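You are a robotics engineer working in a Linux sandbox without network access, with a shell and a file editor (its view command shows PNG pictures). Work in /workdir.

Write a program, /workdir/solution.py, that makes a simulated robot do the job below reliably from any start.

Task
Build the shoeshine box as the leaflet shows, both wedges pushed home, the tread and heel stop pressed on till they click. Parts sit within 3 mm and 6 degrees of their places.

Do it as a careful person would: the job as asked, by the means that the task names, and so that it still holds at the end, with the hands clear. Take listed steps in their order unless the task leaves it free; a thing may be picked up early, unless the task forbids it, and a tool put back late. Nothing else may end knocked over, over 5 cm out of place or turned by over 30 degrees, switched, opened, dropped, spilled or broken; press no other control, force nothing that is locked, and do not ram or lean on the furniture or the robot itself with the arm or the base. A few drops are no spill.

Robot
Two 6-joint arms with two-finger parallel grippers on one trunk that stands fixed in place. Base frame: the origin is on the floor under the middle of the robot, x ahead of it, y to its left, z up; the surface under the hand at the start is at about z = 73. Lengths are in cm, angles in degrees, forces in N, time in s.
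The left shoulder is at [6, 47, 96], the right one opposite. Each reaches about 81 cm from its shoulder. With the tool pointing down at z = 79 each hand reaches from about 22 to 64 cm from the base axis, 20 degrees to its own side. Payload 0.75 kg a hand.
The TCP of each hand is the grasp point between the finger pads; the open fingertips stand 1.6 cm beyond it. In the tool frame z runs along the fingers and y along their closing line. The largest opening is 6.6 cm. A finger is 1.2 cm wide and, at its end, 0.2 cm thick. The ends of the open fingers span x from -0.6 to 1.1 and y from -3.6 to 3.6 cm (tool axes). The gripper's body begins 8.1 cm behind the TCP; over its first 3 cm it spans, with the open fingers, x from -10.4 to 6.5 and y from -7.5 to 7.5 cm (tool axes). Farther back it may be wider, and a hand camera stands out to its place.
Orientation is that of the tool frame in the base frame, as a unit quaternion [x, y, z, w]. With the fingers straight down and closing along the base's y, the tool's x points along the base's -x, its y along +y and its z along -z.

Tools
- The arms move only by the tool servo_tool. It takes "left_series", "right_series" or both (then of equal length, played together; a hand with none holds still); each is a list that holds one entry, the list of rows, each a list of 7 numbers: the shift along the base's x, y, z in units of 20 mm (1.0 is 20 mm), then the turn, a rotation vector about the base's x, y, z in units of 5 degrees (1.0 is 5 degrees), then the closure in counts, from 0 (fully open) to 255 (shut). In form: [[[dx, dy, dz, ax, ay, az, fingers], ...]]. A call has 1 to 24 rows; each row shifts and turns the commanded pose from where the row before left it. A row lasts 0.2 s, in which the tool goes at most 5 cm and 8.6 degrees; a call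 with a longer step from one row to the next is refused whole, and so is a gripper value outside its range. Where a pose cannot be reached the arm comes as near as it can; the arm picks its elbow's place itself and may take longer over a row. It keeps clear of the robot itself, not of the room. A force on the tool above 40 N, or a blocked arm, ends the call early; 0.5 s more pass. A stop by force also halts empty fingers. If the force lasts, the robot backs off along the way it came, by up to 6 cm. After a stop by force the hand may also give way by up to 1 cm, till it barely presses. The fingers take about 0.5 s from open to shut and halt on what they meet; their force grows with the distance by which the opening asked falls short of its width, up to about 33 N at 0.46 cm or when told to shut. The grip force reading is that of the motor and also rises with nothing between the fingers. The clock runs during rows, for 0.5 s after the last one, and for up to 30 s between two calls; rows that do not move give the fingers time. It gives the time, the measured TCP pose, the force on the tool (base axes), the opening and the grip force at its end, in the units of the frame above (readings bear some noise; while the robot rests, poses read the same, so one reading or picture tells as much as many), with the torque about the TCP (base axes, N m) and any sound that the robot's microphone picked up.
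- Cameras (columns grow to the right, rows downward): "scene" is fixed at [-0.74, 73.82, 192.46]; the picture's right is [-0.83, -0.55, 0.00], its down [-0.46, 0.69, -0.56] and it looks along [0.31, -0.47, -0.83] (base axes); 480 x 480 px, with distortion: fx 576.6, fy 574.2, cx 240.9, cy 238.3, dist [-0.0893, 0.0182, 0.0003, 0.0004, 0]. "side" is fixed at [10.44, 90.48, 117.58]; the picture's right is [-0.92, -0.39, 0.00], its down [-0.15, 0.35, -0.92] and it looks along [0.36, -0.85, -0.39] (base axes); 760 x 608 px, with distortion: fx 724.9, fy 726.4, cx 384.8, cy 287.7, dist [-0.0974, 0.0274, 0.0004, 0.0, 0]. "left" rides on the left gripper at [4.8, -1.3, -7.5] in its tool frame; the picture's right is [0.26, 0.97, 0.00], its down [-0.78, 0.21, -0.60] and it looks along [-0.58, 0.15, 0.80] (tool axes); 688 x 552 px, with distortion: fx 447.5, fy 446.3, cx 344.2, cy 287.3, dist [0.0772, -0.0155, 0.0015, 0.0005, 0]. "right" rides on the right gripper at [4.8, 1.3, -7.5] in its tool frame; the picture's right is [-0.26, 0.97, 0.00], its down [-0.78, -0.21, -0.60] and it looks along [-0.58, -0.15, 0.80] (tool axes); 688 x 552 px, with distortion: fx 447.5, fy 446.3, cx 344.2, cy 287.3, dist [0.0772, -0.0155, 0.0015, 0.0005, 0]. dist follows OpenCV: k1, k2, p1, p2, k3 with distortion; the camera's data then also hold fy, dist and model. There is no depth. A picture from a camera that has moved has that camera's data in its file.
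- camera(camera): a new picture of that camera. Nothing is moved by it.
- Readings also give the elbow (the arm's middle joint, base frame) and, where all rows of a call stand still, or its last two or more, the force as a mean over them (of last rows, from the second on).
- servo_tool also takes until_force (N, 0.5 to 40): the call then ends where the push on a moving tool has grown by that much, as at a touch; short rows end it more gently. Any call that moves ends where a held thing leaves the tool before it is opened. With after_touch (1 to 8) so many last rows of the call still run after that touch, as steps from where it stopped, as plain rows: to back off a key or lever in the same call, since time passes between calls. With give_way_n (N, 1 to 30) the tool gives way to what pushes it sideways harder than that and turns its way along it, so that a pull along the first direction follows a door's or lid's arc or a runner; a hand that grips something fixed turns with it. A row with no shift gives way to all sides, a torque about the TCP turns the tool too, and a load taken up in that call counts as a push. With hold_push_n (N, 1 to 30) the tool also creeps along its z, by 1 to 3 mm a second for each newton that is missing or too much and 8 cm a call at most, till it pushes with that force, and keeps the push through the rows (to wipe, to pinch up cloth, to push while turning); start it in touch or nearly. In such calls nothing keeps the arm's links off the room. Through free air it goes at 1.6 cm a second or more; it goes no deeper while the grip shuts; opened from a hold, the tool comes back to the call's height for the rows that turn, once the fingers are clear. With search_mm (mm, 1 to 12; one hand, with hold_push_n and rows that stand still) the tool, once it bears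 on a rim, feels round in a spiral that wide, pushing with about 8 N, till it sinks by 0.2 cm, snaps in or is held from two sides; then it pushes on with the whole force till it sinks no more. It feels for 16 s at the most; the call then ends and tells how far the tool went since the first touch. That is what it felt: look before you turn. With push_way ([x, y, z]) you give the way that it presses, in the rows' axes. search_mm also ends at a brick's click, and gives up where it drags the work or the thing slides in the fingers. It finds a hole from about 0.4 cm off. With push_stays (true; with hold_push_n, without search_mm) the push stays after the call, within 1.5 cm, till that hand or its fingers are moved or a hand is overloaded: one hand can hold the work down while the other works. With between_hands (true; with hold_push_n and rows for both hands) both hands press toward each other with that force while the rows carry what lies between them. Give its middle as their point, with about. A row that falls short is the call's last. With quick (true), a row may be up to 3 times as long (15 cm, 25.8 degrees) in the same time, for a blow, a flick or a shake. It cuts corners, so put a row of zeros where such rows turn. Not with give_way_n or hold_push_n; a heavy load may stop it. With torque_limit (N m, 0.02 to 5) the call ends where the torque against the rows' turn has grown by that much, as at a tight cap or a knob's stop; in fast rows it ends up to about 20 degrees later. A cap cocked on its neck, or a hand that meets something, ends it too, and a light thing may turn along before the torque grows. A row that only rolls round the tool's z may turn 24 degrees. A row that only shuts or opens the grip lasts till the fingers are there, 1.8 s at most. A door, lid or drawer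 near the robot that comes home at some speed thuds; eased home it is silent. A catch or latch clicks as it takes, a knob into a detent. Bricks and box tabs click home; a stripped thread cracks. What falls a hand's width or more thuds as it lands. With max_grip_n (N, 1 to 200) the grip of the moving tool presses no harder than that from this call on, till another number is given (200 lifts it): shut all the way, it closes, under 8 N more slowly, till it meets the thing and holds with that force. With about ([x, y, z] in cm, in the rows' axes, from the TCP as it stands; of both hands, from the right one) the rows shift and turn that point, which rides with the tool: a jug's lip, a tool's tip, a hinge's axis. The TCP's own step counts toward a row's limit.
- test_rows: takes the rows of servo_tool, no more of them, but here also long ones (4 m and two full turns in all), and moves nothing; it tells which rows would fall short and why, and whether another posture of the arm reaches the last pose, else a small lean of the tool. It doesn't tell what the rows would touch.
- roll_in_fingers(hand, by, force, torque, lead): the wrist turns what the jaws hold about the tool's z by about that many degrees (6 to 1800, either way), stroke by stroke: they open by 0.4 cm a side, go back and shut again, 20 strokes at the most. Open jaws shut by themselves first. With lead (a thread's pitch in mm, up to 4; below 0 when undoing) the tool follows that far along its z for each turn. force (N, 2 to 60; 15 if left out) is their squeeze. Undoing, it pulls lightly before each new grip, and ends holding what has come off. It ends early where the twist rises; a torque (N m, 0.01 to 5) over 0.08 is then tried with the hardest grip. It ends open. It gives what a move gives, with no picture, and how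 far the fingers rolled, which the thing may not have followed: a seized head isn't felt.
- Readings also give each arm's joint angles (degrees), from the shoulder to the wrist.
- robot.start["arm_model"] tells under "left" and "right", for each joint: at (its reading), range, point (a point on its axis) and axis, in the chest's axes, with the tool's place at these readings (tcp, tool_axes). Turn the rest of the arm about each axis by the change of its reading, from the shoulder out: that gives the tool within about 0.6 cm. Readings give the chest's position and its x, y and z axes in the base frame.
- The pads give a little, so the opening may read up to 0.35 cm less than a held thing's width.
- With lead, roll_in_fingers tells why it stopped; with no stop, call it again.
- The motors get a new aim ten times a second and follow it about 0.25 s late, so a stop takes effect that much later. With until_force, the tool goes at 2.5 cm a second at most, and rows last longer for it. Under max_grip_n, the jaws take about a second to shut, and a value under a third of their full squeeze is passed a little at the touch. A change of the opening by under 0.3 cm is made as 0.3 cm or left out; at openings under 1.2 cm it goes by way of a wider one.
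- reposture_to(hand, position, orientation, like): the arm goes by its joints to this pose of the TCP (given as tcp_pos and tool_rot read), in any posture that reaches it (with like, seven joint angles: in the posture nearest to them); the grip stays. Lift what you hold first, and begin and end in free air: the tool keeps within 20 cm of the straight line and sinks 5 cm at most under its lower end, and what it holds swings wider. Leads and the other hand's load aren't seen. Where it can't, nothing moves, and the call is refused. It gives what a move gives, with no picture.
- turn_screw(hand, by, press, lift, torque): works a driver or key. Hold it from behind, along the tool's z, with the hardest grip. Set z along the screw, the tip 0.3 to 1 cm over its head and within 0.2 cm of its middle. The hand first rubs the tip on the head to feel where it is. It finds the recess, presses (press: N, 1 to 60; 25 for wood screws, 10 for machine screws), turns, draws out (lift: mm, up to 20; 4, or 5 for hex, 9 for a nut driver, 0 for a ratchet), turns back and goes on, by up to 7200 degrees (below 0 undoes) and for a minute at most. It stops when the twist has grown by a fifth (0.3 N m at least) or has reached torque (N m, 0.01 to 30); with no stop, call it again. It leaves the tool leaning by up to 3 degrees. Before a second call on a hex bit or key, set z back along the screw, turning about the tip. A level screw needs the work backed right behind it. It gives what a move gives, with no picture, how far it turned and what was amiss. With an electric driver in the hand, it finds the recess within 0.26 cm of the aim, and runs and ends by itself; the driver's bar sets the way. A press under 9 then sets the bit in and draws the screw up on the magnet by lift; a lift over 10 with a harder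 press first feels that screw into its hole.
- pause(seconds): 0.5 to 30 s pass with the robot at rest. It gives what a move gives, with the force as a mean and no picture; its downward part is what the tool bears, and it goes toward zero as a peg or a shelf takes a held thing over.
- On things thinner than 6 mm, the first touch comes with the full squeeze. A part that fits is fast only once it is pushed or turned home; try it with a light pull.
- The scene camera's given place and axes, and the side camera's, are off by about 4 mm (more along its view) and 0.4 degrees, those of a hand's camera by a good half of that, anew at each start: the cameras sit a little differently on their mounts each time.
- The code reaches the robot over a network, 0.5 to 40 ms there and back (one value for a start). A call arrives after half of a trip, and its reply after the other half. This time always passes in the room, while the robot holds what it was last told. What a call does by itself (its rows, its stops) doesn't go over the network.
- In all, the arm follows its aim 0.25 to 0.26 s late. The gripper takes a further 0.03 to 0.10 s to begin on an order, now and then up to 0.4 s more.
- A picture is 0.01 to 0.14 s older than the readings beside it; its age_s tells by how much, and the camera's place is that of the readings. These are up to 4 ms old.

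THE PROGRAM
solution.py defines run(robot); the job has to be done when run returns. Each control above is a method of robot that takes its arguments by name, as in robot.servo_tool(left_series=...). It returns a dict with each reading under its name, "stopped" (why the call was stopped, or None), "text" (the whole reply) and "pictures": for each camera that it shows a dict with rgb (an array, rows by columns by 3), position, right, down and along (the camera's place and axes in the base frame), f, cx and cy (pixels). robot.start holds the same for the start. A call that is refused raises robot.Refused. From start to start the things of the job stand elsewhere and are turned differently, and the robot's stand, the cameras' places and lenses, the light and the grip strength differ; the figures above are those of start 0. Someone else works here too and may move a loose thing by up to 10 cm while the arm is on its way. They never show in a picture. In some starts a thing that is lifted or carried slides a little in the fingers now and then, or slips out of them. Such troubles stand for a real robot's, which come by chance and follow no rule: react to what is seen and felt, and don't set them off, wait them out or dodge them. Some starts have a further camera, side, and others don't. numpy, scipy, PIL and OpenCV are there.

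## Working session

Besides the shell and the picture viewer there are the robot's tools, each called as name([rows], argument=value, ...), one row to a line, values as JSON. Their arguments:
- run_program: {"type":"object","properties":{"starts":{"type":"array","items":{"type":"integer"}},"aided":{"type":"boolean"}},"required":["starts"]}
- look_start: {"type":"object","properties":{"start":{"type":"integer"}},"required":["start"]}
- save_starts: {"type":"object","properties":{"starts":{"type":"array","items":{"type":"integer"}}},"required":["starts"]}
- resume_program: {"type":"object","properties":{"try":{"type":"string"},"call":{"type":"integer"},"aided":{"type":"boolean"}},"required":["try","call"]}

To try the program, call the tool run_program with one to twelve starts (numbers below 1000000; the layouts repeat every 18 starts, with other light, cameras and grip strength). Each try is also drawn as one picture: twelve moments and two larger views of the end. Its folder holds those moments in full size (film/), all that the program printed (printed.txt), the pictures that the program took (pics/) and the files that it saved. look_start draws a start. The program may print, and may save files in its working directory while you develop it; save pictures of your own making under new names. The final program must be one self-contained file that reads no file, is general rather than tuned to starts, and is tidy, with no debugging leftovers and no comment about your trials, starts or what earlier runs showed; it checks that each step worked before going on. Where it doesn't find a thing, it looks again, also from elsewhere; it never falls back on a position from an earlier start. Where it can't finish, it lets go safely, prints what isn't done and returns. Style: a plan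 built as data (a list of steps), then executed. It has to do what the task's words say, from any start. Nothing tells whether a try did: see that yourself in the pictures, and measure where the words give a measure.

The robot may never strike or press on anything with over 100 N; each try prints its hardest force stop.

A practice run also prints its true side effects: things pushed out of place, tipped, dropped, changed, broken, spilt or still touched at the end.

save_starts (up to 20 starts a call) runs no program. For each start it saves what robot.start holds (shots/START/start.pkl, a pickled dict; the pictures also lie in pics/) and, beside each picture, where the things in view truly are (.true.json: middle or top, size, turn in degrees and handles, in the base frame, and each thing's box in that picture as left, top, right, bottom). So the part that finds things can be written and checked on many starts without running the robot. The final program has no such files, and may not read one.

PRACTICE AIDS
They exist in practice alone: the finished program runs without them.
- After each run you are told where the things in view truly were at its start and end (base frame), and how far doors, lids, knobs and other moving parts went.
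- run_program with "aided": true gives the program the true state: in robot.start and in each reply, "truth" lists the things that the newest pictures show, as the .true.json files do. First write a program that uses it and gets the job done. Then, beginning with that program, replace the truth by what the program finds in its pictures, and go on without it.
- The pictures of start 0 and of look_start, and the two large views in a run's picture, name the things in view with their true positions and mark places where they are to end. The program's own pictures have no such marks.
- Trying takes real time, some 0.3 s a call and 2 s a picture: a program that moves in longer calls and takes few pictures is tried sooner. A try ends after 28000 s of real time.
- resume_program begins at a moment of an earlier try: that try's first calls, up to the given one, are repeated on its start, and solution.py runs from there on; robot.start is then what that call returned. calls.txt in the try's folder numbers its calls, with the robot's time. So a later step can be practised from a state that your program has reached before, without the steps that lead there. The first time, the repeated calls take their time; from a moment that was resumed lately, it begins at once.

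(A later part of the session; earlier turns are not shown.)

```bash
cd /workdir && sed -n '/^ 154  drag/,/^ 234 site/p' runs/037_start134/out.txt | grep -v "^  File\|^    \+[a-z~^]" | cut -c1-170 | head -30; cat > /tmp/t9.py <<'E'
exec(open('/workdir/dev/lab.py').read())
for run,a,b in (('037_start134',163,173),('032_start134',108,119)):
    L=readlog(f'/workdir/runs/{run}/log.pkl'); print(run)
    for i,(n,kw,r) in enumerate(L):
        if a<=i<=b and 'right_tcp_pos' in r:
            print(i,n,r['clock'],r['right_tcp_pos'],r['right_wrist_force'],r['right_opening'],np.round(r['right_joint angles']),len(kw.get('right_series',[[]])[0]), r['left_tcp_pos'],r['left_wrist_force'])
E
timeout 100 python /tmp/t9.py; ls runs/037_start134/film; sed -n '/^def drag(/,/^def lay_floor/p' src/60_assembly.py >/dev/null
```

```text
 154  drag right 9.62 13 [ 0.27  0.46 -0.85 44.99  6.76 75.16]
 158   fit 1 | floor 1 119 0.75 [-0.04 -0.07  0.   -0.   -0.01  0.02]
 166   at grasp [ 0.02  0.06  0.05  0.3  -0.13  0.14]
 167   closed 2.03 1.84 [-0.02  0.06  0.02  0.25 -0.01 -0.01]
lay the floor ready: the right arm stopped: stopped in row 15 (right hand): the force on the tool passed its limit at 40 N (the readings are from after the stop); the com
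 172 Traceback (most recent call last):
<run_path>.Trouble: the right arm stopped: stopped in row 15 (right hand): the force on the tool passed its limit at 40 N (the readings are from after the stop); the comm

 172 ==== checkpoint lay the floor ready clock 489.7 cpu 158
 225    hint bridge 0.88 [ 0.01  0.02 -0.06]
 225    hint floor 0.16 [ 0.23 -0.08 -0.02]
 225    scan floor 0.81 [2.12 2.7  0.05]
 225    scan floor 0.83 [2.15 2.71 0.04]
 225    scan floor 0.83 [2.15 2.71 0.04]
 225    hint side board 0.88 [-0.   -0.02 -0.01]
 225    hint side board 0.85 [-0.01 -0.01 -0.02]
 225    hint fittings board 0.89 [ 0.01 -0.01 -0.  ]
 225    hint end board 0.79 [-0.   -0.02 -0.01]
 225    hint end board 0.78 [-0.01 -0.02  0.  ]
 225    hint footrest 0.8 [-0.01  0.01  0.03]
 225    hint divider 0.83 [ 0.01 -0.02 -0.01]
 225    hint divider 0.82 [ 0.01 -0.02  0.03]
 225    hint tread 0.91 [-0.01 -0.01  0.03]
 225    hint wedge 0.9 [-0.   -0.02  0.01]
 225    hint wedge 0.91 [ 0.    0.02 -0.03]
 225    hint pillar 0.65 [ 0.01 -0.   -0.01]
 225    found pillar [0.72 0.64] [ 57.19 -44.72  76.16] [0. 0. 1.]
 225    hint pillar 0.69 [-0.   -0.02  0.  ]
 225    found pillar [0.76 0.71] [ 50.8  -27.49  75.82] [-0.  0.  1.]
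 225    hint heel stop 0.69 [-0.   -0.    0.03]
037_start134
163 servo_tool 466.4 [44.73, 6.17, 77.86] [6.9, 9.2, -3.1] 2.6 [ 53.  56.   0.  61.   8.  31. 151.] 4 [30.24, 49.02, 108.64] [-0.6, -0.3, 0.8]
164 servo_tool 468.3 [45.22, 6.54, 75.72] [-6.5, -9.2, 0.0] 2.6 [ 53.  60.   0.  57.   8.  31. 152.] 7 [30.24, 49.02, 108.64] [0.3, 0.3, 0.0]
165 servo_tool 469.6 [44.99, 6.65, 75.63] [-1.4, -3.2, -2.1] 2.6 [ 53.  60.   0.  58.   8.  31. 151.] 4 [30.25, 49.02, 108.64] [-1.0, 0.3, -0.4]
166 servo_tool 471.1 [45.18, 6.83, 75.2] [9.6, 12.2, -2.1] 2.6 [ 53.  60.   0.  57.   8.  30. 151.] 5 [30.25, 49.02, 108.64] [0.0, 0.6, 0.1]
167 servo_tool 472.2 [45.13, 6.83, 75.17] [9.6, 13.0, 0.0] 2.03 [ 53.  60.   0.  57.   8.  30. 151.] 2 [30.24, 49.02, 108.64] [0.5, -1.1, 0.3]
168 servo_tool 477.6 [41.79, -5.06, 75.28] [10.7, 11.0, -2.3] 2.03 [40. 47.  0. 85. 49. 38. 71.] 24 [30.24, 49.02, 108.64] [0.2, -0.2, -0.1]
169 servo_tool 482.9 [42.56, -13.02, 75.51] [-10.3, -2.3, 7.1] 1.98 [30. 52.  0. 75. 36. 67. 40.] 24 [30.24, 49.02, 108.64] [-0.2, -0.4, 0.4]
170 servo_tool 486.3 [44.06, -15.76, 75.66] [14.1, 6.3, -6.4] 0.0 [28. 58.  0. 62. 28. 83. 26.] 15 [30.25, 49.02, 108.64] [0.5, 0.6, -0.9]
171 servo_tool 487.4 [44.22, -15.99, 75.66] [15.7, 6.0, -6.7] 2.47 [28. 58.  0. 62. 28. 83. 26.] 2 [30.25, 49.02, 108.64] [0.5, 0.1, -1.1]
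172 servo_tool 489.7 [45.68, -15.8, 81.39] [16.1, 8.8, -3.8] 2.5 [27. 54.  0. 57. 28. 89. 28.] 9 [30.25, 49.02, 108.64] [0.4, 0.8, -1.3]
173 servo_tool 494.9 [30.59, -48.53, 110.08] [3.3, -1.2, 1.1] 2.5 [ -4. -25.   0. 107.   1.  92.  -0.] 23 [30.25, 49.02, 108.64] [0.0, 0.4, 0.0]
032_start134
108 servo_tool 302.7 [45.14, 6.81, 75.06] [2.5, 2.9, 0.0] 2.03 [ 53.  61.   0.  56.   8.  30. 152.] 2 [30.26, 48.97, 108.58] [0.3, 1.3, 0.1]
109 servo_tool 308.1 [41.92, -5.21, 75.14] [10.3, 11.7, -1.7] 2.03 [40. 47.  0. 85. 48. 38. 71.] 24 [30.26, 48.97, 108.58] [0.1, -0.3, -0.3]
110 servo_tool 313.5 [42.66, -13.44, 75.15] [-12.1, -4.3, 5.9] 2.03 [30. 52.  0. 75. 36. 67. 41.] 24 [30.26, 48.97, 108.58] [0.4, 0.0, -0.5]
111 servo_tool 317.0 [43.93, -15.53, 75.09] [7.4, 7.1, -0.2] 2.05 [29. 58.  0. 62. 27. 81. 30.] 15 [30.26, 48.97, 108.58] [1.2, 0.2, -0.8]
112 servo_tool 318.7 [44.28, -16.08, 75.11] [-1.3, 1.9, -0.3] 2.03 [29. 58.  0. 62. 26. 82. 28.] 6 [30.26, 48.97, 108.58] [-0.6, -0.5, 0.1]
113 servo_tool 320.1 [44.28, -16.08, 75.11] [9.6, 6.2, 0.5] 2.03 [29. 58.  0. 62. 26. 82. 29.] 4 [30.26, 48.97, 108.58] [-0.4, 0.0, -0.3]
114 servo_tool 321.2 [44.29, -16.1, 75.1] [-0.2, 0.5, -0.5] 2.52 [29. 58.  0. 62. 26. 82. 28.] 2 [30.26, 48.97, 108.58] [-0.1, 0.0, 0.3]
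115 servo_tool 323.5 [45.38, -16.76, 79.18] [12.7, 6.4, -2.5] 2.52 [28. 55.  0. 59. 26. 87. 30.] 9 [30.26, 48.97, 108.58] [-0.3, 0.1, 0.0]
116 servo_tool 327.0 [41.26, -22.14, 89.83] [-3.5, 0.5, -1.6] 2.52 [ 14.  25.   0. 103.  56.  72.  -8.] 13 [30.26, 48.97, 108.58] [0.6, -0.2, -0.4]
117 servo_tool 328.1 [41.27, -22.12, 89.86] [-3.9, -0.7, -1.9] 6.6 [ 14.  25.   0. 103.  56.  72.  -8.] 2 [30.26, 48.97, 108.58] [0.0, 0.0, 0.2]
119 servo_tool 333.1 [25.44, -3.47, 91.73] [-1.2, -3.6, -1.1] 6.6 [ 76.  30.   0.  78. -26.  79.  64.] 22 [30.26, 48.97, 108.58] [0.2, 0.0, -0.5]
00_0s.png
01_29s.png
02_77s.png
03_109s.png
04_206s.png
05_279s.png
06_400s.png
07_504s.png
08_702s.png
09_872s.png
10_1149s.png
11_1264s.png
```

View /workdir/runs/037_start134/film.png

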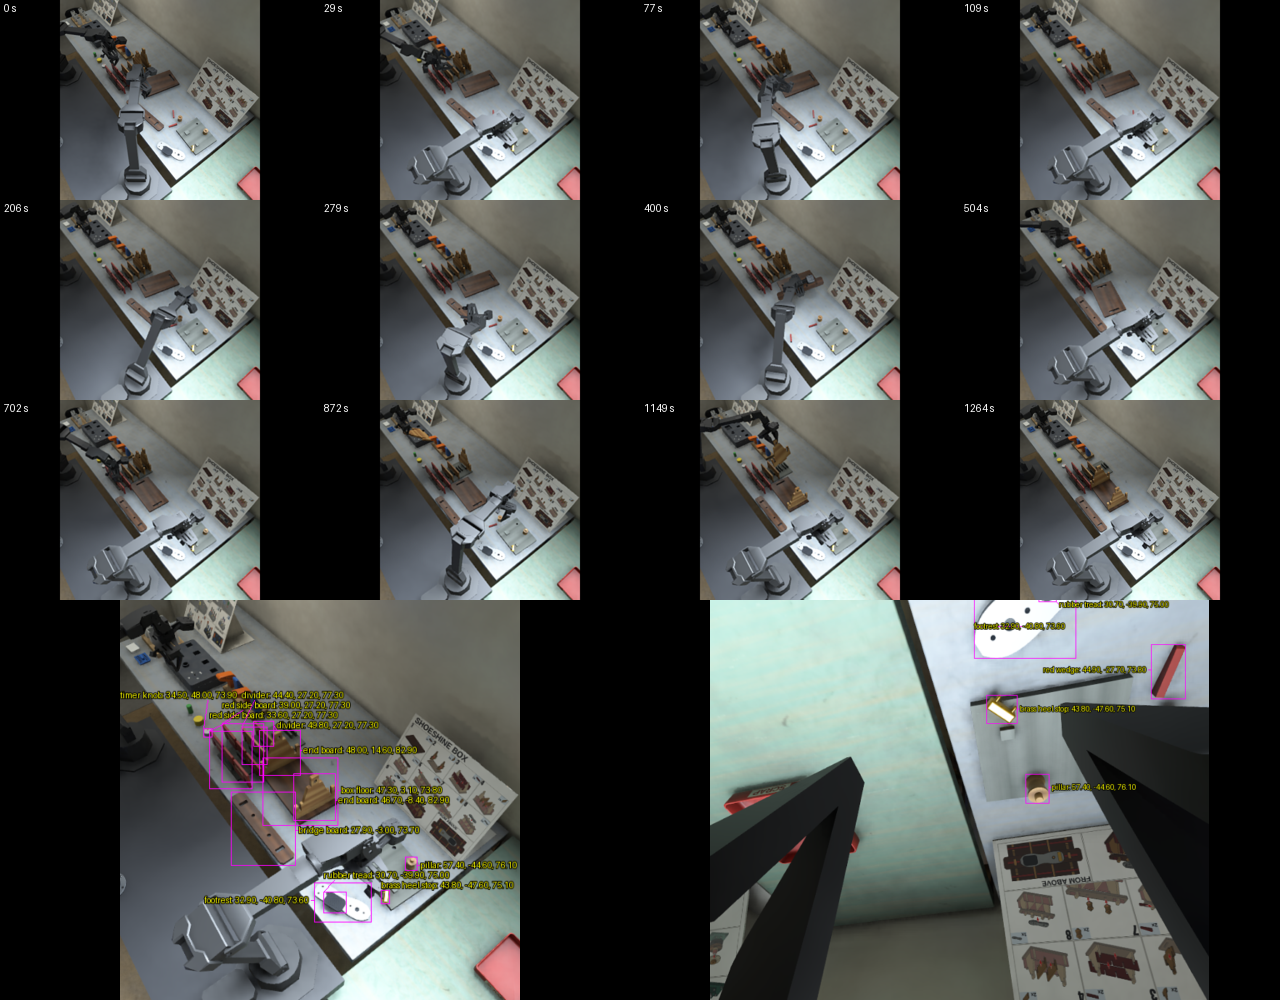

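```bash
cd /workdir && python dev/final.py && cp solution.py dev/final_038.py && diff dev/final_036.py solution.py
```

```text
unused attr missing
157456 bytes 3130 lines; over 120: 0 over 130: 0
1911a1912,1914
>         for arm in self.arms:
>             if arm.held:
>                 self.check_hold(arm)
1982,1983c1985,1989
<     def has_moved(self, views, group, wide):
<         """If the views bear out badly how a group stands, searches a wide spread for a clearly better pose."""
---
>     def has_moved(self, views, group, wide, leaps=()):
>         """If the views bear out badly how a group stands, searches a wide spread for a clearly better pose.
> 
>         The search is repeated from each of the leaps, which are motions of the group.
>         """
1986c1992,1993
<         for motion in scan(views, replace(group, spread=wide), self.scene.things) if group.support < 0.65 else ():
---
> 
>         def place(motion):
1989,1993c1996,2004
<             trial = replace(group)
<             fit([copy.copy(view) for view in views], [trial], self.scene.things)
<             best = max(best, (trial.support, things[0].pose @ inverse(before[0])), key=lambda pair: pair[0])
<         for thing, pose in zip(things, before):
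<             thing.pose = best[1] @ pose
---
> 
>         for leap in (frame(), *leaps) if group.support < 0.65 else ():
>             place(leap)
>             for motion in scan(views, replace(group, spread=wide), self.scene.things):
>                 place(motion @ leap)
>                 trial = replace(group)
>                 fit([copy.copy(view) for view in views], [trial], self.scene.things)
>                 best = max(best, (trial.support, things[0].pose @ inverse(before[0])), key=lambda pair: pair[0])
>         place(best[1])
1998c2009,2010
<         far = min(0.4 * arm.held.kind.reach, 2)
---
>         far, pads = min(0.4 * arm.held.kind.reach, 2), arm.tool @ frame(place=PAD)
>         swings = () if arm.held.kind in SMALL_KINDS else (-35, 35)
2000c2012,2013
<                               spread(arm.tool, (far, 0.04, far), (1, 20, 1)))
---
>                               spread(arm.tool, (far, 0.04, far), (1, 20, 1)),
>                               [pads @ frame(turn(Y, swing)) @ inverse(pads) for swing in swings])
2003a2017,2028
>     def check_hold(self, arm):
>         """Looks at a held part, with the other hand too if a long one leaves a doubt. Says whether it has slid."""
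>         self.check_grip(arm)
>         part, other, views = arm.held, self.rig.other(arm), [self.picture(arm)]
>         self.measure(views, [held := self.in_hand(arm, 0.1, 2)])
>         if held.support < 0.65 and part.kind not in SMALL_KINDS and not other.held:
>             views = self.look(other, [part], part.middle, 2, views, (24, 30, 36))
>             self.go(other, PARK)
>             self.check_grip(arm)
>             self.measure(views, [held := self.in_hand(arm, 0.1, 2)])
>         return self.has_slid(arm, views, held.support)
> 
2073,2076c2098
<         self.check_grip(arm)
<         views, held = [self.picture(arm)], self.in_hand(arm, 0.1, 2)
<         self.measure(views, [held])
<         if self.has_slid(arm, views, held.support) and np.isinf(
---
>         if self.check_hold(arm) and np.isinf(
2198a2221
>     Places from which the part could topple over the table's edge cost more.
2208c2231
<     poses, settled, dislike = spots @ rests[picks, 0], spots @ rests[picks, 1], np.array(ways)[picks, 3]
---
>     poses, settled, dislike = spots @ rests[picks, 0], spots @ rests[picks, 1], np.array(ways, float)[picks, 3]
2214a2238,2239
>     brink = (points[..., 2].max(1) - TABLE) / 2 - (points[..., 0].min(1) - surroundings.edge)
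>     dislike[kept] += 2 * np.maximum(brink, 0)
```

run_program(starts=[161,162,163,164,165,166,167,168,170])

```text
start 161: the program ran to its end; ended at 3505 s after 1506 calls; force stops 0; side effects: none; picture: runs/038_start161/film.png
truly, at the start (base frame, cm): box floor middle [45.2, 8.3, 73.8], turned 102.0 degrees; red side board middle [24.9, 36.9, 77.3], turned -94.0 degrees; red side board middle [30.3, 36.5, 77.3], turned -94.0 degrees; divider middle [35.7, 36.2, 77.3], turned -94.0 degrees; divider middle [41.1, 35.8, 77.3], turned -94.0 degrees; end board middle [46.5, 35.4, 83.2], turned -94.0 degrees; end board middle [51.8, 35.1, 83.2], turned -94.0 degrees; bridge board middle [26.1, -1.1, 73.7], turned -88.0 degrees; red wedge middle [44.5, -10.3, 73.8], turned -175.0 degrees; pillar middle [48.0, -15.3, 75.8], turned -39.0 degrees; red wedge middle [33.3, -12.0, 73.8], turned 76.0 degrees; pillar middle [53.9, -12.1, 75.8], turned -167.0 degrees; footrest middle [27.0, -31.5, 73.6], turned -90.0 degrees; brass heel stop middle [32.9, -17.8, 73.7], turned 74.0 degrees; rubber tread middle [25.9, -23.7, 74.6], turned 63.0 degrees; board stand middle [38.4, 36.0, 74.6], turned -94.0 degrees
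truly, at the end (base frame, cm): box floor middle [42.3, 1.9, 73.8], turned 95.0 degrees; red side board middle [36.1, 1.4, 78.2], turned 94.0 degrees; red side board middle [48.4, 2.4, 78.2], turned 94.0 degrees; divider middle [42.0, 5.7, 78.2], turned -175.0 degrees; divider middle [42.5, -1.9, 78.2], turned 5.0 degrees; end board middle [41.4, 13.4, 83.0], turned -176.0 degrees; end board middle [43.2, -9.6, 82.9], turned -176.0 degrees; bridge board middle [42.3, 1.9, 88.9], turned -86.0 degrees; red wedge middle [41.4, 13.7, 90.4], turned 94.0 degrees; pillar middle [42.0, 7.0, 91.3], turned -100.0 degrees; red wedge middle [43.2, -9.9, 90.4], turned -86.0 degrees; pillar middle [42.8, -3.0, 91.3], turned 93.0 degrees; footrest middle [42.4, 2.0, 93.6], turned 95.0 degrees; brass heel stop middle [43.0, -5.5, 94.5], turned -85.0 degrees; rubber tread middle [42.0, 7.0, 94.2], turned 94.0 degrees; timer knob middle [29.5, 58.0, 73.9], turned -40.0 degrees
put in the wedge no. 1: no grasp takes the wedge where it has to go

start 162: the program ran to its end; ended at 3205 s after 1447 calls; force stops 0; side effects: none; picture: runs/038_start162/film.png
truly, at the start (base frame, cm): box floor middle [47.6, 10.3, 73.8], turned -81.0 degrees; red side board middle [27.9, 36.3, 77.3], turned -90.0 degrees; red side board middle [33.3, 36.3, 77.3], turned -90.0 degrees; divider middle [38.7, 36.3, 77.3], turned -90.0 degrees; divider middle [44.1, 36.3, 77.3], turned -90.0 degrees; end board middle [49.5, 36.3, 83.2], turned -90.0 degrees; end board middle [54.9, 36.3, 83.2], turned -90.0 degrees; bridge board middle [25.3, 3.6, 73.7], turned -92.0 degrees; red wedge middle [32.8, -8.6, 73.8], turned -67.0 degrees; pillar middle [41.4, -9.1, 75.8],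 turned 8.0 degrees; red wedge middle [30.7, -36.2, 73.8], turned -79.0 degrees; pillar middle [52.0, -8.1, 75.8], turned 74.0 degrees; footrest middle [24.2, -24.6, 73.6], turned -88.0 degrees; brass heel stop middle [43.9, -15.4, 74.1], turned 90.0 degrees; rubber tread middle [27.9, 8.4, 74.5], turned 157.0 degrees; board stand middle [41.4, 36.3, 74.6], turned -90.0 degrees
truly, at the end (base frame, cm): box floor middle [41.9, 2.0, 73.8], turned -86.0 degrees; red side board middle [35.6, 1.5, 78.2], turned 94.0 degrees; red side board middle [48.0, 2.5, 78.2], turned 94.0 degrees; divider middle [41.6, 5.8, 78.2], turned -176.0 degrees; divider middle [42.1, -1.8, 78.2], turned -176.0 degrees; end board middle [40.9, 13.5, 82.9], turned -176.0 degrees; end board middle [42.7, -9.5, 82.9], turned -176.0 degrees; bridge board middle [41.8, 2.0, 88.9], turned -86.0 degrees; red wedge middle [40.9, 13.8, 90.4], turned 96.0 degrees; pillar middle [41.4, 7.0, 91.3], turned -167.0 degrees; red wedge middle [42.7, -9.8, 90.4], turned -86.0 degrees; pillar middle [42.2, -3.0, 91.3], turned 111.0 degrees; footrest middle [41.8, 2.0, 93.6], turned 94.0 degrees; brass heel stop middle [42.4, -5.5, 94.5], turned -86.0 degrees; rubber tread middle [41.4, 7.0, 94.2], turned 94.0 degrees; timer knob middle [29.5, 63.0, 73.9], turned -40.0 degrees
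put in the heel stop: the right arm stopped: stopped in row 17 (right hand): the held thing left the tool; the commanded pose is now the measured one

start 163: the program ran to its end; ended at 2600 s after 1187 calls; force stops 0; side effects: none; picture: runs/038_start163/film.png
truly, at the start (base frame, cm): box floor middle [51.1, 4.5, 73.8], turned -100.0 degrees; red side board middle [31.0, 32.7, 77.3], turned -82.0 degrees; red side board middle [36.4, 33.4, 77.3], turned -82.0 degrees; divider middle [41.7, 34.2, 77.3], turned -82.0 degrees; divider middle [47.1, 34.9, 77.3], turned -82.0 degrees; end board middle [52.4, 35.7, 83.2], turned -82.0 degrees; end board middle [57.8, 36.4, 83.2], turned -82.0 degrees; bridge board middle [35.2, 0.0, 73.7], turned -92.0 degrees; red wedge middle [28.0, -8.3, 73.8], turned 57.0 degrees; pillar middle [66.3, -24.8, 75.8], turned -70.0 degrees; red wedge middle [41.6, -16.5, 73.8], turned -74.0 degrees; pillar middle [57.7, -15.9, 75.8], turned 142.0 degrees; footrest middle [30.2, -35.6, 73.6], turned 78.0 degrees; brass heel stop middle [58.6, -29.4, 75.1], turned -109.0 degrees; rubber tread middle [40.3, -27.5, 74.0], turned 42.0 degrees; fittings board middle [51.5, -31.0, 74.2], turned -90.0 degrees
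truly, at the end (base frame, cm): box floor middle [42.2, 1.8, 73.8], turned -85.0 degrees; red side board middle [36.1, 1.3, 78.2], turned 95.0 degrees; red side board middle [48.5, 2.4, 78.2], turned 95.0 degrees; divider middle [42.6, -2.0, 78.2], turned -175.0 degrees; divider middle [42.0, 5.6, 78.2], turned 5.0 degrees; end board middle [41.3, 13.3, 82.9], turned 5.0 degrees; end board middle [43.3, -9.6, 82.9], turned -175.0 degrees; bridge board middle [42.3, 1.8, 88.9], turned -85.0 degrees; red wedge middle [41.3, 13.6, 90.4], turned 94.0 degrees; pillar middle [42.7, -3.2, 91.3], turned 12.0 degrees; red wedge middle [43.3, -9.9, 90.4], turned -87.0 degrees; pillar middle [41.9, 6.8, 91.3], turned -171.0 degrees; footrest middle [42.3, 1.9, 93.6], turned 95.0 degrees; brass heel stop middle [42.9, -5.7, 94.5], turned -86.0 degrees; rubber tread middle [41.9, 6.8, 94.2], turned -85.0 degrees; timer knob middle [34.5, 58.0, 73.9], turned -40.0 degrees

start 164: the program ran to its end; ended at 2996 s after 1374 calls; force stops 0; side effects: none; picture: runs/038_start164/film.png
truly, at the start (base frame, cm): box floor middle [51.0, 2.7, 73.8], turned -5.0 degrees; red side board middle [30.3, 28.4, 77.3], turned -90.0 degrees; red side board middle [35.7, 28.4, 77.3], turned -90.0 degrees; divider middle [41.1, 28.4, 77.3], turned -90.0 degrees; divider middle [46.5, 28.3, 77.3], turned -90.0 degrees; end board middle [51.9, 28.3, 83.2], turned -90.0 degrees; end board middle [57.3, 28.3, 83.2], turned -90.0 degrees; bridge board middle [29.7, -4.8, 73.7], turned -98.0 degrees; red wedge middle [44.1, -12.3, 73.8], turned -101.0 degrees; pillar middle [33.5, -39.7, 75.8], turned -6.0 degrees; red wedge middle [44.2, -26.9, 73.8], turned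 144.0 degrees; pillar middle [53.2, -26.1, 75.8], turned 100.0 degrees; footrest middle [27.0, -41.8, 73.6], turned -90.0 degrees; brass heel stop middle [27.8, -20.4, 75.1], turned -96.0 degrees; rubber tread middle [22.8, -38.6, 73.9], turned -112.0 degrees; fittings board middle [46.5, -41.0, 74.2], turned -90.0 degrees
truly, at the end (base frame, cm): box floor middle [46.5, 1.6, 73.8], turned -87.0 degrees; red side board middle [40.4, 1.2, 78.2], turned 93.0 degrees; red side board middle [52.7, 2.0, 78.2], turned 93.0 degrees; divider middle [46.7, -2.2, 78.2], turned 3.0 degrees; divider middle [46.4, 5.4, 78.2], turned 3.0 degrees; end board middle [47.2, -9.9, 82.9], turned -177.0 degrees; end board middle [45.9, 13.1, 82.9], turned -177.0 degrees; bridge board middle [46.6, 1.6, 88.9], turned -87.0 degrees; red wedge middle [45.8, 13.4, 90.4], turned 93.0 degrees; pillar middle [46.9, -3.3, 91.3], turned 129.0 degrees; red wedge middle [47.2, -10.2, 90.4], turned -87.0 degrees; pillar middle [46.3, 6.7, 91.3], turned 75.0 degrees; footrest middle [46.6, 1.7, 93.6], turned 94.0 degrees; brass heel stop middle [47.1, -5.9, 94.5], turned -86.0 degrees; rubber tread middle [46.3, 6.6, 94.2], turned 94.0 degrees; timer knob middle [29.5, 48.0, 73.9], turned -40.0 degrees
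put in the end board no. 1: the left arm stopped: stopped in row 6 (left hand): the held thing left the tool; the commanded pose is now the measured one
put in the tread: the tread is not where it was

start 165: the program ran to its end; ended at 4009 s after 1692 calls; force stops 0; side effects: none; picture: runs/038_start165/film.png
truly, at the start (base frame, cm): box floor middle [56.7, -2.0, 73.8], turned -91.0 degrees; red side board middle [42.9, 28.6, 77.3], turned -100.0 degrees; red side board middle [48.2, 27.7, 77.3], turned -100.0 degrees; divider middle [53.6, 26.7, 77.3], turned -100.0 degrees; divider middle [58.9, 25.8, 77.3], turned -100.0 degrees; end board middle [64.2, 24.8, 83.2], turned -100.0 degrees; end board middle [69.5, 23.9, 83.2], turned -100.0 degrees; bridge board middle [34.8, -6.7, 73.7], turned -91.0 degrees; red wedge middle [51.2, -23.2, 73.8], turned 119.0 degrees; pillar middle [44.3, -29.1, 75.8], turned 22.0 degrees; red wedge middle [43.9, -36.9, 73.8], turned -42.0 degrees; pillar middle [33.4, -32.4, 75.8], turned -18.0 degrees; footrest middle [36.0, -52.3, 73.6], turned -89.0 degrees; brass heel stop middle [39.3, -35.9, 73.7], turned 2.0 degrees; rubber tread middle [53.4, -14.9, 75.5], turned -7.0 degrees; fittings board middle [56.5, -41.0, 74.2], turned -90.0 degrees
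truly, at the end (base frame, cm): box floor middle [46.9, 0.5, 73.8], turned -90.0 degrees; red side board middle [53.1, 0.6, 78.2], turned -90.0 degrees; red side board middle [40.7, 0.5, 78.2], turned -90.0 degrees; divider middle [47.0, -3.3, 78.2], turned 0.0 degrees; divider middle [46.9, 4.3, 78.2], turned 0.0 degrees; end board middle [46.8, 12.0, 83.0], turned -180.0 degrees; end board middle [47.0, -11.0, 82.9], turned -180.0 degrees; bridge board middle [46.9, 0.5, 88.9], turned 90.0 degrees; red wedge middle [46.8, 12.4, 90.4], turned 91.0 degrees; pillar middle [46.9, 5.6, 91.3], turned 128.0 degrees; red wedge middle [47.0, -11.3, 90.4], turned -89.0 degrees; pillar middle [47.0, -4.4, 91.3], turned 130.0 degrees; footrest middle [47.0, 0.6, 93.6], turned 91.0 degrees; brass heel stop middle [47.1, -7.0, 94.5], turned -89.0 degrees; rubber tread middle [46.9, 5.6, 94.2], turned 91.0 degrees; timer knob middle [39.5, 48.0, 73.9], turned -40.0 degrees
put in the side board no. 1: the right arm stopped: stopped in row 6 (right hand): the held thing left the tool; the commanded pose is now the measured one
put in the side board no. 1: no grasp takes the side board where it has to go

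start 166: the program ran to its end; ended at 2610 s after 1187 calls; force stops 0; side effects: none; picture: runs/038_start166/film.png
truly, at the start (base frame, cm): box floor middle [49.9, 4.1, 73.8], turned -84.0 degrees; red side board middle [25.6, 39.5, 77.3], turned -86.0 degrees; red side board middle [31.0, 39.9, 77.3], turned -86.0 degrees; divider middle [36.4, 40.2, 77.3], turned -86.0 degrees; divider middle [41.8, 40.5, 77.3], turned -86.0 degrees; end board middle [47.2, 40.9, 83.2], turned -86.0 degrees; end board middle [52.6, 41.2, 83.2], turned -86.0 degrees; bridge board middle [26.4, 4.1, 73.7], turned -89.0 degrees; red wedge middle [35.1, 8.6, 73.8], turned 42.0 degrees; pillar middle [56.6, -14.6, 75.8], turned -64.0 degrees; red wedge middle [44.9, -41.2, 73.8], turned 54.0 degrees; pillar middle [33.2, -38.6, 75.8], turned -66.0 degrees; footrest middle [24.7, -26.3, 73.6], turned -93.0 degrees; brass heel stop middle [44.4, -15.7, 75.1], turned 73.0 degrees; rubber tread middle [44.7, -1.0, 75.5], turned -154.0 degrees; fittings board middle [42.0, -23.9, 74.2], turned -84.0 degrees
truly, at the end (base frame, cm): box floor middle [41.8, 2.8, 73.8], turned -85.0 degrees; red side board middle [35.6, 2.3, 78.2], turned 95.0 degrees; red side board middle [47.9, 3.3, 78.2], turned 95.0 degrees; divider middle [41.4, 6.6, 78.2], turned -175.0 degrees; divider middle [42.1, -1.0, 78.2], turned -175.0 degrees; end board middle [40.8, 14.2, 82.9], turned -175.0 degrees; end board middle [42.8, -8.7, 82.9], turned -175.0 degrees; bridge board middle [41.7, 2.8, 88.9], turned 95.0 degrees; red wedge middle [40.7, 14.6, 90.4], turned 95.0 degrees; pillar middle [41.3, 7.8, 91.3], turned -68.0 degrees; red wedge middle [42.7, -9.0, 90.4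], turned -85.0 degrees; pillar middle [42.1, -2.2, 91.3], turned -133.0 degrees; footrest middle [41.6, 2.8, 93.6], turned 94.0 degrees; brass heel stop middle [42.2, -4.7, 95.3], turned -85.0 degrees; rubber tread middle [41.3, 7.8, 94.2], turned 94.0 degrees; board stand middle [39.2, 40.4, 74.6], turned -86.0 degrees

start 167: the program ran to its end; ended at 2790 s after 1333 calls; force stops 0; side effects: none; picture: runs/038_start167/film.png
truly, at the start (base frame, cm): box floor middle [49.7, 2.8, 73.8], turned -110.0 degrees; red side board middle [42.1, 39.2, 77.3], turned -108.0 degrees; red side board middle [47.3, 37.5, 77.3], turned -108.0 degrees; divider middle [52.4, 35.9, 77.3], turned -108.0 degrees; divider middle [57.5, 34.2, 77.3], turned -108.0 degrees; end board middle [62.7, 32.6, 83.2], turned -108.0 degrees; end board middle [67.8, 30.9, 83.2], turned -108.0 degrees; bridge board middle [31.5, 0.5, 73.7], turned -93.0 degrees; red wedge middle [38.9, -30.3, 73.8], turned 114.0 degrees; pillar middle [63.5, -35.6, 75.8], turned -98.0 degrees; red wedge middle [38.4, -39.7, 73.8], turned -61.0 degrees; pillar middle [63.6, -26.8, 75.8], turned 156.0 degrees; footrest middle [30.9, -30.8, 73.6], turned -85.0 degrees; brass heel stop middle [34.4, -21.2, 74.1], turned 65.0 degrees; rubber tread middle [58.3, -6.7, 73.8], turned -68.0 degrees; fittings board middle [51.5, -31.0, 74.2], turned -90.0 degrees
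truly, at the end (base frame, cm): box floor middle [44.9, 1.6, 73.8], turned -88.0 degrees; red side board middle [38.7, 1.4, 78.2], turned -88.0 degrees; red side board middle [51.1, 1.8, 78.2], turned -88.0 degrees; divider middle [45.1, -2.2, 78.2], turned -178.0 degrees; divider middle [44.8, 5.4, 78.2], turned -178.0 degrees; end board middle [44.5, 13.1, 82.9], turned -178.0 degrees; end board middle [45.4, -9.9, 82.9], turned -178.0 degrees; bridge board middle [45.0, 1.7, 88.9], turned -88.0 degrees; red wedge middle [44.6, 13.5, 90.4], turned 92.0 degrees; pillar middle [44.7, 6.7, 91.3], turned -100.0 degrees; red wedge middle [45.4, -10.2, 90.4], turned -88.0 degrees; pillar middle [45.2, -3.3, 91.3], turned 175.0 degrees; footrest middle [45.0, 1.7, 93.6], turned 93.0 degrees; brass heel stop middle [45.4, -5.9, 94.5], turned 94.0 degrees; rubber tread middle [44.7, 6.7, 94.2], turned -87.0 degrees; timer knob middle [34.5, 58.0, 73.9], turned -40.0 degrees

start 168: the program ran to its end; ended at 2486 s after 1169 calls; force stops 0; side effects: none; picture: runs/038_start168/film.png
truly, at the start (base frame, cm): box floor middle [50.2, 0.6, 73.8], turned 96.0 degrees; red side board middle [34.4, 33.3, 77.3], turned -97.0 degrees; red side board middle [39.7, 32.7, 77.3], turned -97.0 degrees; divider middle [45.1, 32.1, 77.3], turned -97.0 degrees; divider middle [50.5, 31.5, 77.3], turned -97.0 degrees; end board middle [55.8, 30.9, 83.2], turned -97.0 degrees; end board middle [61.2, 30.3, 83.2], turned -97.0 degrees; bridge board middle [29.1, 1.0, 73.7], turned -79.0 degrees; red wedge middle [21.3, -35.8, 73.8], turned 93.0 degrees; pillar middle [32.4, -20.7, 75.8], turned -110.0 degrees; red wedge middle [37.9, -17.7, 73.8],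 turned -96.0 degrees; pillar middle [56.0, -30.7, 75.8], turned -164.0 degrees; footrest middle [27.1, -36.5, 73.6], turned -88.0 degrees; brass heel stop middle [46.7, -50.0, 73.7], turned -59.0 degrees; rubber tread middle [51.3, -18.6, 73.8], turned -93.0 degrees; fittings board middle [42.8, -37.7, 74.2], turned -88.0 degrees
truly, at the end (base frame, cm): box floor middle [43.7, 1.9, 73.8], turned 92.0 degrees; red side board middle [37.5, 1.7, 78.2], turned 92.0 degrees; red side board middle [49.9, 2.1, 78.2], turned 92.0 degrees; divider middle [43.8, -1.9, 78.2], turned 2.0 degrees; divider middle [43.6, 5.7, 78.2], turned -178.0 degrees; end board middle [43.3, 13.4, 83.0], turned -178.0 degrees; end board middle [44.2, -9.6, 82.9], turned -178.0 degrees; bridge board middle [43.7, 1.9, 88.9], turned -88.0 degrees; red wedge middle [44.2, -9.9, 90.4], turned -88.0 degrees; pillar middle [43.6, 6.9, 91.3], turned -27.0 degrees; red wedge middle [43.3, 13.6, 90.4], turned 92.0 degrees; pillar middle [44.0, -3.1, 91.3], turned -133.0 degrees; footrest middle [43.8, 2.0, 93.6], turned 93.0 degrees; brass heel stop middle [44.1, -5.6, 94.5], turned -87.0 degrees; rubber tread middle [43.6, 7.0, 94.2], turned -88.0 degrees; timer knob middle [29.5, 53.0, 73.9], turned -40.0 degrees

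start 170: the program ran to its end; ended at 3465 s after 1587 calls; force stops 0; side effects: none; picture: runs/038_start170/film.png
truly, at the start (base frame, cm): box floor middle [58.4, 6.8, 73.8], turned 169.0 degrees; red side board middle [33.6, 27.2, 77.3], turned -90.0 degrees; red side board middle [39.0, 27.2, 77.3], turned -90.0 degrees; divider middle [44.4, 27.2, 77.3], turned -90.0 degrees; divider middle [49.8, 27.2, 77.3], turned -90.0 degrees; end board middle [55.2, 27.2, 83.2], turned -90.0 degrees; end board middle [60.6, 27.2, 83.2], turned -90.0 degrees; bridge board middle [35.1, -9.1, 73.7], turned -82.0 degrees; red wedge middle [50.6, -21.2, 73.8], turned 55.0 degrees; pillar middle [50.9, -27.4, 75.8], turned -95.0 degrees; red wedge middle [44.9, -27.7, 73.8], turned -18.0 degrees; pillar middle [57.4, -44.6, 76.1], turned -93.0 degrees; footrest middle [32.9, -40.8, 73.6], turned -67.0 degrees; brass heel stop middle [43.8, -47.6, 75.1], turned -159.0 degrees; rubber tread middle [30.7, -39.9, 75.0], turned -70.0 degrees; board stand middle [47.1, 27.2, 74.6], turned -90.0 degrees
truly, at the end (base frame, cm): box floor middle [41.5, -1.9, 73.8], turned 91.0 degrees; red side board middle [35.3, -2.1, 78.2], turned -89.0 degrees; red side board middle [47.7, -1.8, 78.2], turned -89.0 degrees; divider middle [41.6, -5.8, 78.2], turned 1.0 degrees; divider middle [41.4, 1.8, 78.2], turned 1.0 degrees; end board middle [41.8, -13.4, 82.9], turned -179.0 degrees; end board middle [41.2, 9.6, 82.9], turned -179.0 degrees; bridge board middle [41.5, -1.9, 88.9], turned -88.0 degrees; red wedge middle [41.8, -13.7, 90.4], turned -89.0 degrees; pillar middle [41.3, 3.1, 91.3], turned -144.0 degrees; red wedge middle [41.2, 10.0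, 90.4], turned 92.0 degrees; pillar middle [41.7, -6.9, 91.3], turned 21.0 degrees; footrest middle [41.5, -1.9, 93.6], turned 92.0 degrees; brass heel stop middle [41.9, -9.5, 94.5], turned 92.0 degrees; rubber tread middle [41.3, 3.1, 94.2], turned -87.0 degrees; timer knob middle [34.5, 48.0, 73.9], turned -40.0 degrees
put in the end board no. 1: the left arm stopped: stopped in row 9 (left hand): the held thing left the tool; the commanded pose is now the measured one
put in the heel stop: the right arm stopped: stopped in row 8 (right hand): the held thing left the tool; the commanded pose is now the measured one
put in the heel stop: the right arm stopped: stopped in row 4 (right hand): the held thing left the tool; the commanded pose is now the measured one
```

```bash
cd /workdir; cat src/65_pressing.py | sed -n '/^def press_on\|^def click_on\|^def press\|^def poke/,$p' | head -120; tail -75 runs/038_start166/calls.txt | awk '{printf "%s %s %s; ",$1,$2,substr($4,1,3)}'; echo; python /tmp/t2.py 038_start166 -26 1000
```

```text
def click_on(shop):
    """Presses on the tread and the heel stop at once with shut fingertips, so that the footrest stays level."""
    rig, parts, pushes, obstacle = shop.rig, left_to_right(shop.built(TREAD, HEEL)), [], None
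    for arm, part in zip(shop.arms, parts):
        shop.park(arm)
        start = best_poke(shop.scene, arm, part, carry(part.pose, TOPS[part.kind]), -Z, -0.3 * Z, obstacle)[1]
        if start is None:
            raise Trouble(f"no fingertip gets at the {part.kind.name}")
        pushes.append(Push(arm, part, start, -Z))
        obstacle = bulk(arm, arm.solve(np.array([start, backed(start, 5.5)]))).reshape(-1, 4)
        note(" poke", arm.side, start[:3, 2], start[:3, 1], arm.solve(start))
    for push in pushes:
        rig.grip(push.arm, 0)
        shop.travel(push.arm, backed(push.start, 5.5), 0.5)
    for push in pushes:
        with shop.shunning(push.start):
            rig.settle(push.arm, shifted(push.start, 0.6 * Z), within=(0.12, 0.12, 0.15), step=0.8)
    try:
        rig.play({push.arm: push.arm.aims_along(rig.line(push.arm, push.start, 0.2), 1) for push in pushes})
        lean_on(rig, pushes, (5, 10, 15, 20, 24, 28, 28, 31, 31, 34, 34, 37, 37, 40), lambda: rig.snaps >= len(parts))
    finally:
        rig.play({push.arm: push.arm.aims_along(rig.line(push.arm, shifted(push.start, Z), 0.4), 1) for push in pushes})
        for push in pushes:
            rig.slide(push.arm, backed(push.arm.tool), 0.8)
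    for part in parts:
        part.home = misfit(shop, part)[:, 2].mean() < (0.2 if rig.snaps >= len(parts) else 0.03)
    if not all(part.home for part in parts):
        raise Trouble("the tread or the heel stop is not home")
1113 2468.2 ser; 1114 2469.5 ser; 1115 2471.3 ser; 1116 2471.3 cam; 1117 2471.4 cam; 1118 2477.2 ser; 1119 2479.4 ser; 1120 2479.4 cam; 1121 2484.9 ser; 1122 2487.0 ser; 1123 2487.1 cam; 1124 2489.5 ser; 1125 2489.5 cam; 1126 2492.8 ser; 1127 2494.1 ser; 1128 2496.5 ser; 1129 2498.0 ser; 1130 2499.4 ser; 1131 2500.5 ser; 1132 2502.9 ser; 1133 2502.9 cam; 1134 2503.0 cam; 1135 2505.5 ser; 1136 2505.5 cam; 1137 2508.9 ser; 1138 2509.0 cam; 1139 2514.9 ser; 1140 2515.8 ser; 1141 2521.3 ser; 1142 2522.7 ser; 1143 2523.9 ser; 1144 2528.9 ser; 1145 2530.4 ser; 1146 2535.7 ser; 1147 2538.2 ser; 1148 2540.6 ser; 1149 2542.3 ser; 1150 2543.5 ser; 1151 2544.7 ser; 1152 2545.8 ser; 1153 2547.0 ser; 1154 2548.1 ser; 1155 2549.3 ser; 1156 2550.4 ser; 1157 2551.6 ser; 1158 2552.8 ser; 1159 2553.9 ser; 1160 2555.1 ser; 1161 2556.2 ser; 1162 2557.4 ser; 1163 2558.5 ser; 1164 2559.9 ser; 1165 2561.4 ser; 1166 2563.8 ser; 1167 2566.3 ser; 1168 2566.3 cam; 1169 2566.4 cam; 1170 2572.1 ser; 1171 2572.9 ser; 1172 2574.2 ser; 1173 2574.2 cam; 1174 2579.8 ser; 1175 2584.5 ser; 1176 2584.6 cam; 1177 2585.9 cam; 1178 2586.0 cam; 1179 2589.9 ser; 1180 2591.2 ser; 1181 2591.3 cam; 1182 2593.6 ser; 1183 2593.7 cam; 1184 2600.6 ser; 1185 2601.9 ser; 1186 2607.4 ser; 1187 2610.1 ser; 
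317
1134r(48,-10|82) 1136r(39,-1|83) 1147r(42,-25|91) 1151r(58,-15|92) 1154r(42,-25|91) 1157r(46,-20|89) 1172r(45,96|96) 1175l(79,-3|111) 1177l(142,-41|100) 1181l(142,-41|100) 1182r(44,88|94) 1185l(50,1|115) 1188l(141,-42|100) 1190l(169,-51|106) 1198l(170,-51|106) 1199r(44,97|97) 1201l(139,-40|98) 1204l(75,8|110) 1234l(65,6|109) 1235r(67,-10|109) 1239r(112,81|99) 1242r(-31,78|98) 1243l(65,6|109) 1244r(-31,78|98) 1247l(73,7|106) 1249l(53,5|109)
```

View /workdir/runs/038_start166/film.png

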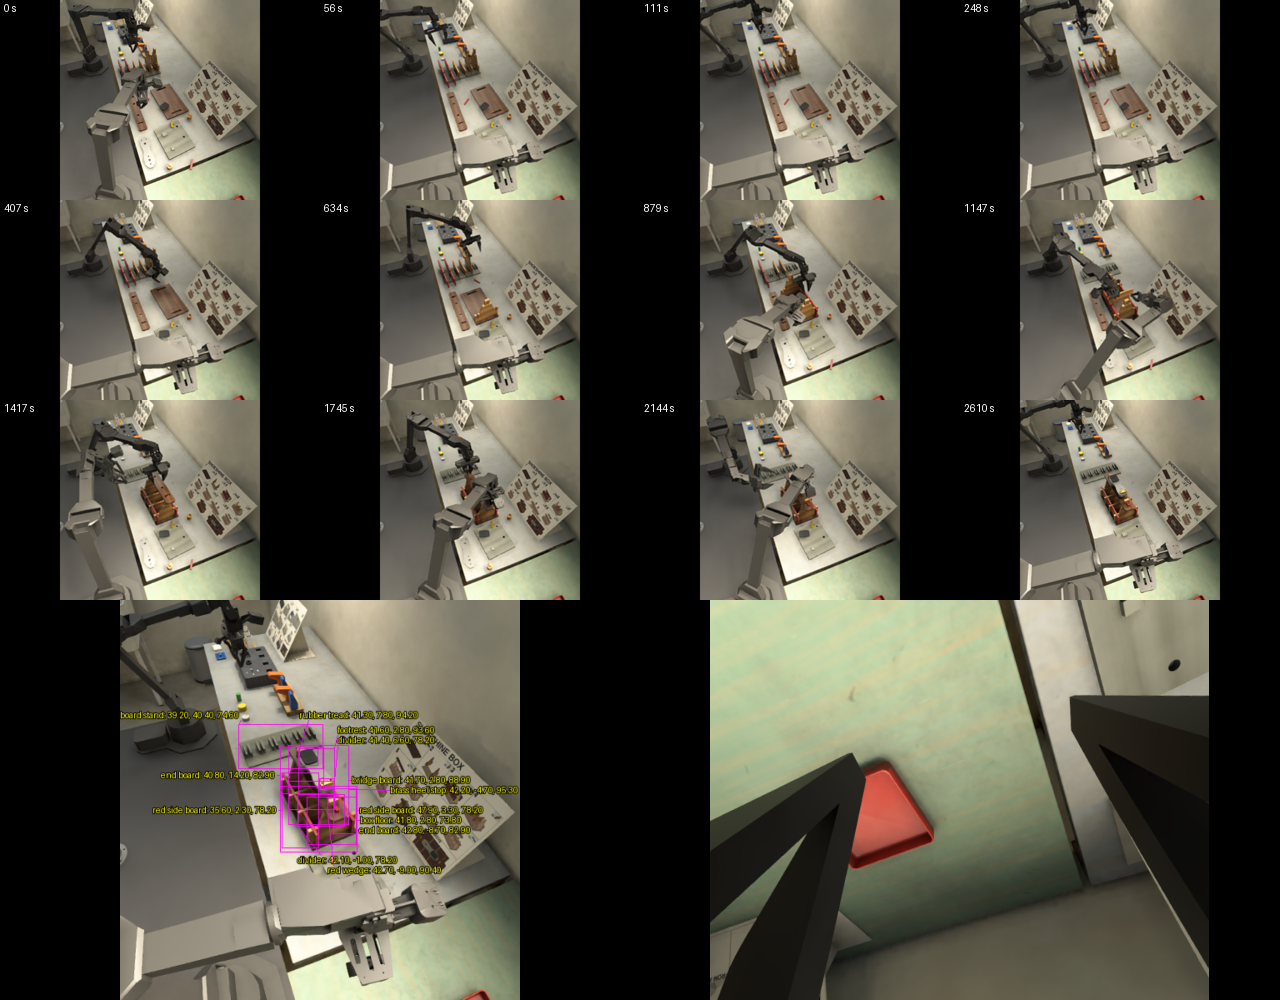

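```bash
cd /workdir && python /tmp/t2.py 038_start166 -60 -26; python dev/pick.py 038_start166 4 0.5 1134 1136 1147 1151 1154 1157 1172 1177 1182 1199 1239 1242; grep -n "^HEEL" -A5 src/10_parts.py; grep -n "^def right_way_up" -A32 src/25_finding.py; grep -n "right_way_up" src/*.py
```

```text
317
1010r(39,-24|99) 1013r(11,-27|86) 1016r(28,-21|87) 1027r(40,-1|107) 1030l(109,-76|99) 1032l(147,2|99) 1041l(147,2|99) 1042r(39,-1|104) 1044l(147,2|99) 1046l(134,53|99) 1049l(133,-48|99) 1053l(133,-48|99) 1054r(39,-1|104) 1059l(133,-48|99) 1060r(40,-2|108) 1064l(-45,-42|97) 1067l(141,2|98) 1072r(30,-22|87) 1074r(43,-21|90) 1076r(35,-25|86) 1079r(69,-28|83) 1093r(50,128|100) 1095l(63,-21|111) 1097l(56,-66|99) 1107l(55,-66|99) 1108r(48,121|99) 1110l(55,-67|99) 1112l(78,-54|99) 1114l(53,-28|105) 1121l(53,-28|105) 1122r(49,133|101) 1124l(26,-3|102) 1127l(63,-22|102) 1132r(46,-8|83)
160:HEEL = Kind("heel stop", [Prism([oblong(3.6, 1.0)], 0.2, 1.2, radius=0.2, spacing=0.15),
161-                          peg(0.5, -0.8, 0.2, 1.3), peg(0.5, -0.8, 0.2, -1.3)], "brass", (90, 180, 0))
162-SLOTS = list(zip((SIDE, SIDE, DIVIDER, DIVIDER, END, END), np.arange(-2.5, 3) * 5.4))
163-CHEEKS = [(y + side * (kind.half[1] + 0.45) + dy, z) for kind, y in SLOTS for side in (-1, 1)
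164-          for dy, z in ((-0.4, 0.8), (-0.4, 3.2), (0.4, 3.2), (0.4, 0.8))]
165-RACK = Kind("rack", [Prism([oblong(16, 31)], 0, 0.8),
313:def right_way_up(views, things, known):
314-    """A wedge looks much the same upside down, so both ways are tried."""
315-    if things[0].kind is not WEDGE:
316-        return things
317-    ways = [[Thing(WEDGE, things[0].pose @ flip)] for flip in (frame(), WEDGE_OVER)]
318-    return max(ways, key=lambda way: tried(views, way, known, 0.1, 0.3, True) + 0.02 * way[0].pose[2, 2])
319-
320-
321-def find(views, table, bodies, known, free=False, hint=None, wrong=()):
322-    """Finds one of the bodies (lists of things, the likeliest first) and returns it where it is, or None.
323-
324-    A hint is the body where it was last seen. A free body may lie on others, or lean on them.
325-    Things that were wrongly taken for it are passed over.
326-    """
327-    kind = bodies[0][0].kind
328-    doubtful, sure = DOUBTFUL.get(kind, 0.52), 0.8 if kind.reach < 4 else 0.62
329-    tries = [near_hint(views, hint, known, free)] if hint else []
330-    if hint and tries[0][0] > sure:
331-        return right_way_up(views, tries[0][1], known)
332-    atlas = Atlas(views, kind.colour, table, [*known, *wrong] if kind.colour != "grey" else ())
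333-    tries = [(belief + 0.07, things) for belief, things in tries]
334-    trays = [thing for thing in known if thing.kind is TRAY and kind in SMALL_KINDS]
335-    origins = [thing.middle for thing in [*(hint or wrong)[:1], *trays]]
336-    tries.append(anywhere(views, atlas, bodies, known, free, [0, 1.4] if free else [0], origins))
337-    if free and max(belief for belief, _ in tries) < 0.6:
338-        tops = [thing.skin[:, 2].max() - TABLE for thing in known if np.min(remoteness(thing.skin, origins)) == 0]
339-        raised = np.unique(np.round(tops)) if kind.colour == "grey" else np.arange(3, max(tops, default=0) + 1, 1.5)
340-        leaning = lying_ways(kind, (30, 60, 120, 150)) if kind.reach > 5 and kind.colour != "grey" else []
341-        for ways, heights in ((leaning, [0]), (bodies, raised[(raised > 2) & (raised < 23)])):
342-            if len(ways) and len(heights) and max(belief for belief, _ in tries) < sure:
343-                belief, things = anywhere(views, atlas, ways, known, free, heights, origins)
344-                tries.append((belief - 0.04, things))
345-    belief, best = max(tries, key=lambda pair: pair[0])
src/25_finding.py:313:def right_way_up(views, things, known):
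src/25_finding.py:331:        return right_way_up(views, tries[0][1], known)
src/25_finding.py:347:    return right_way_up(views, best, known) if belief > doubtful else None
```

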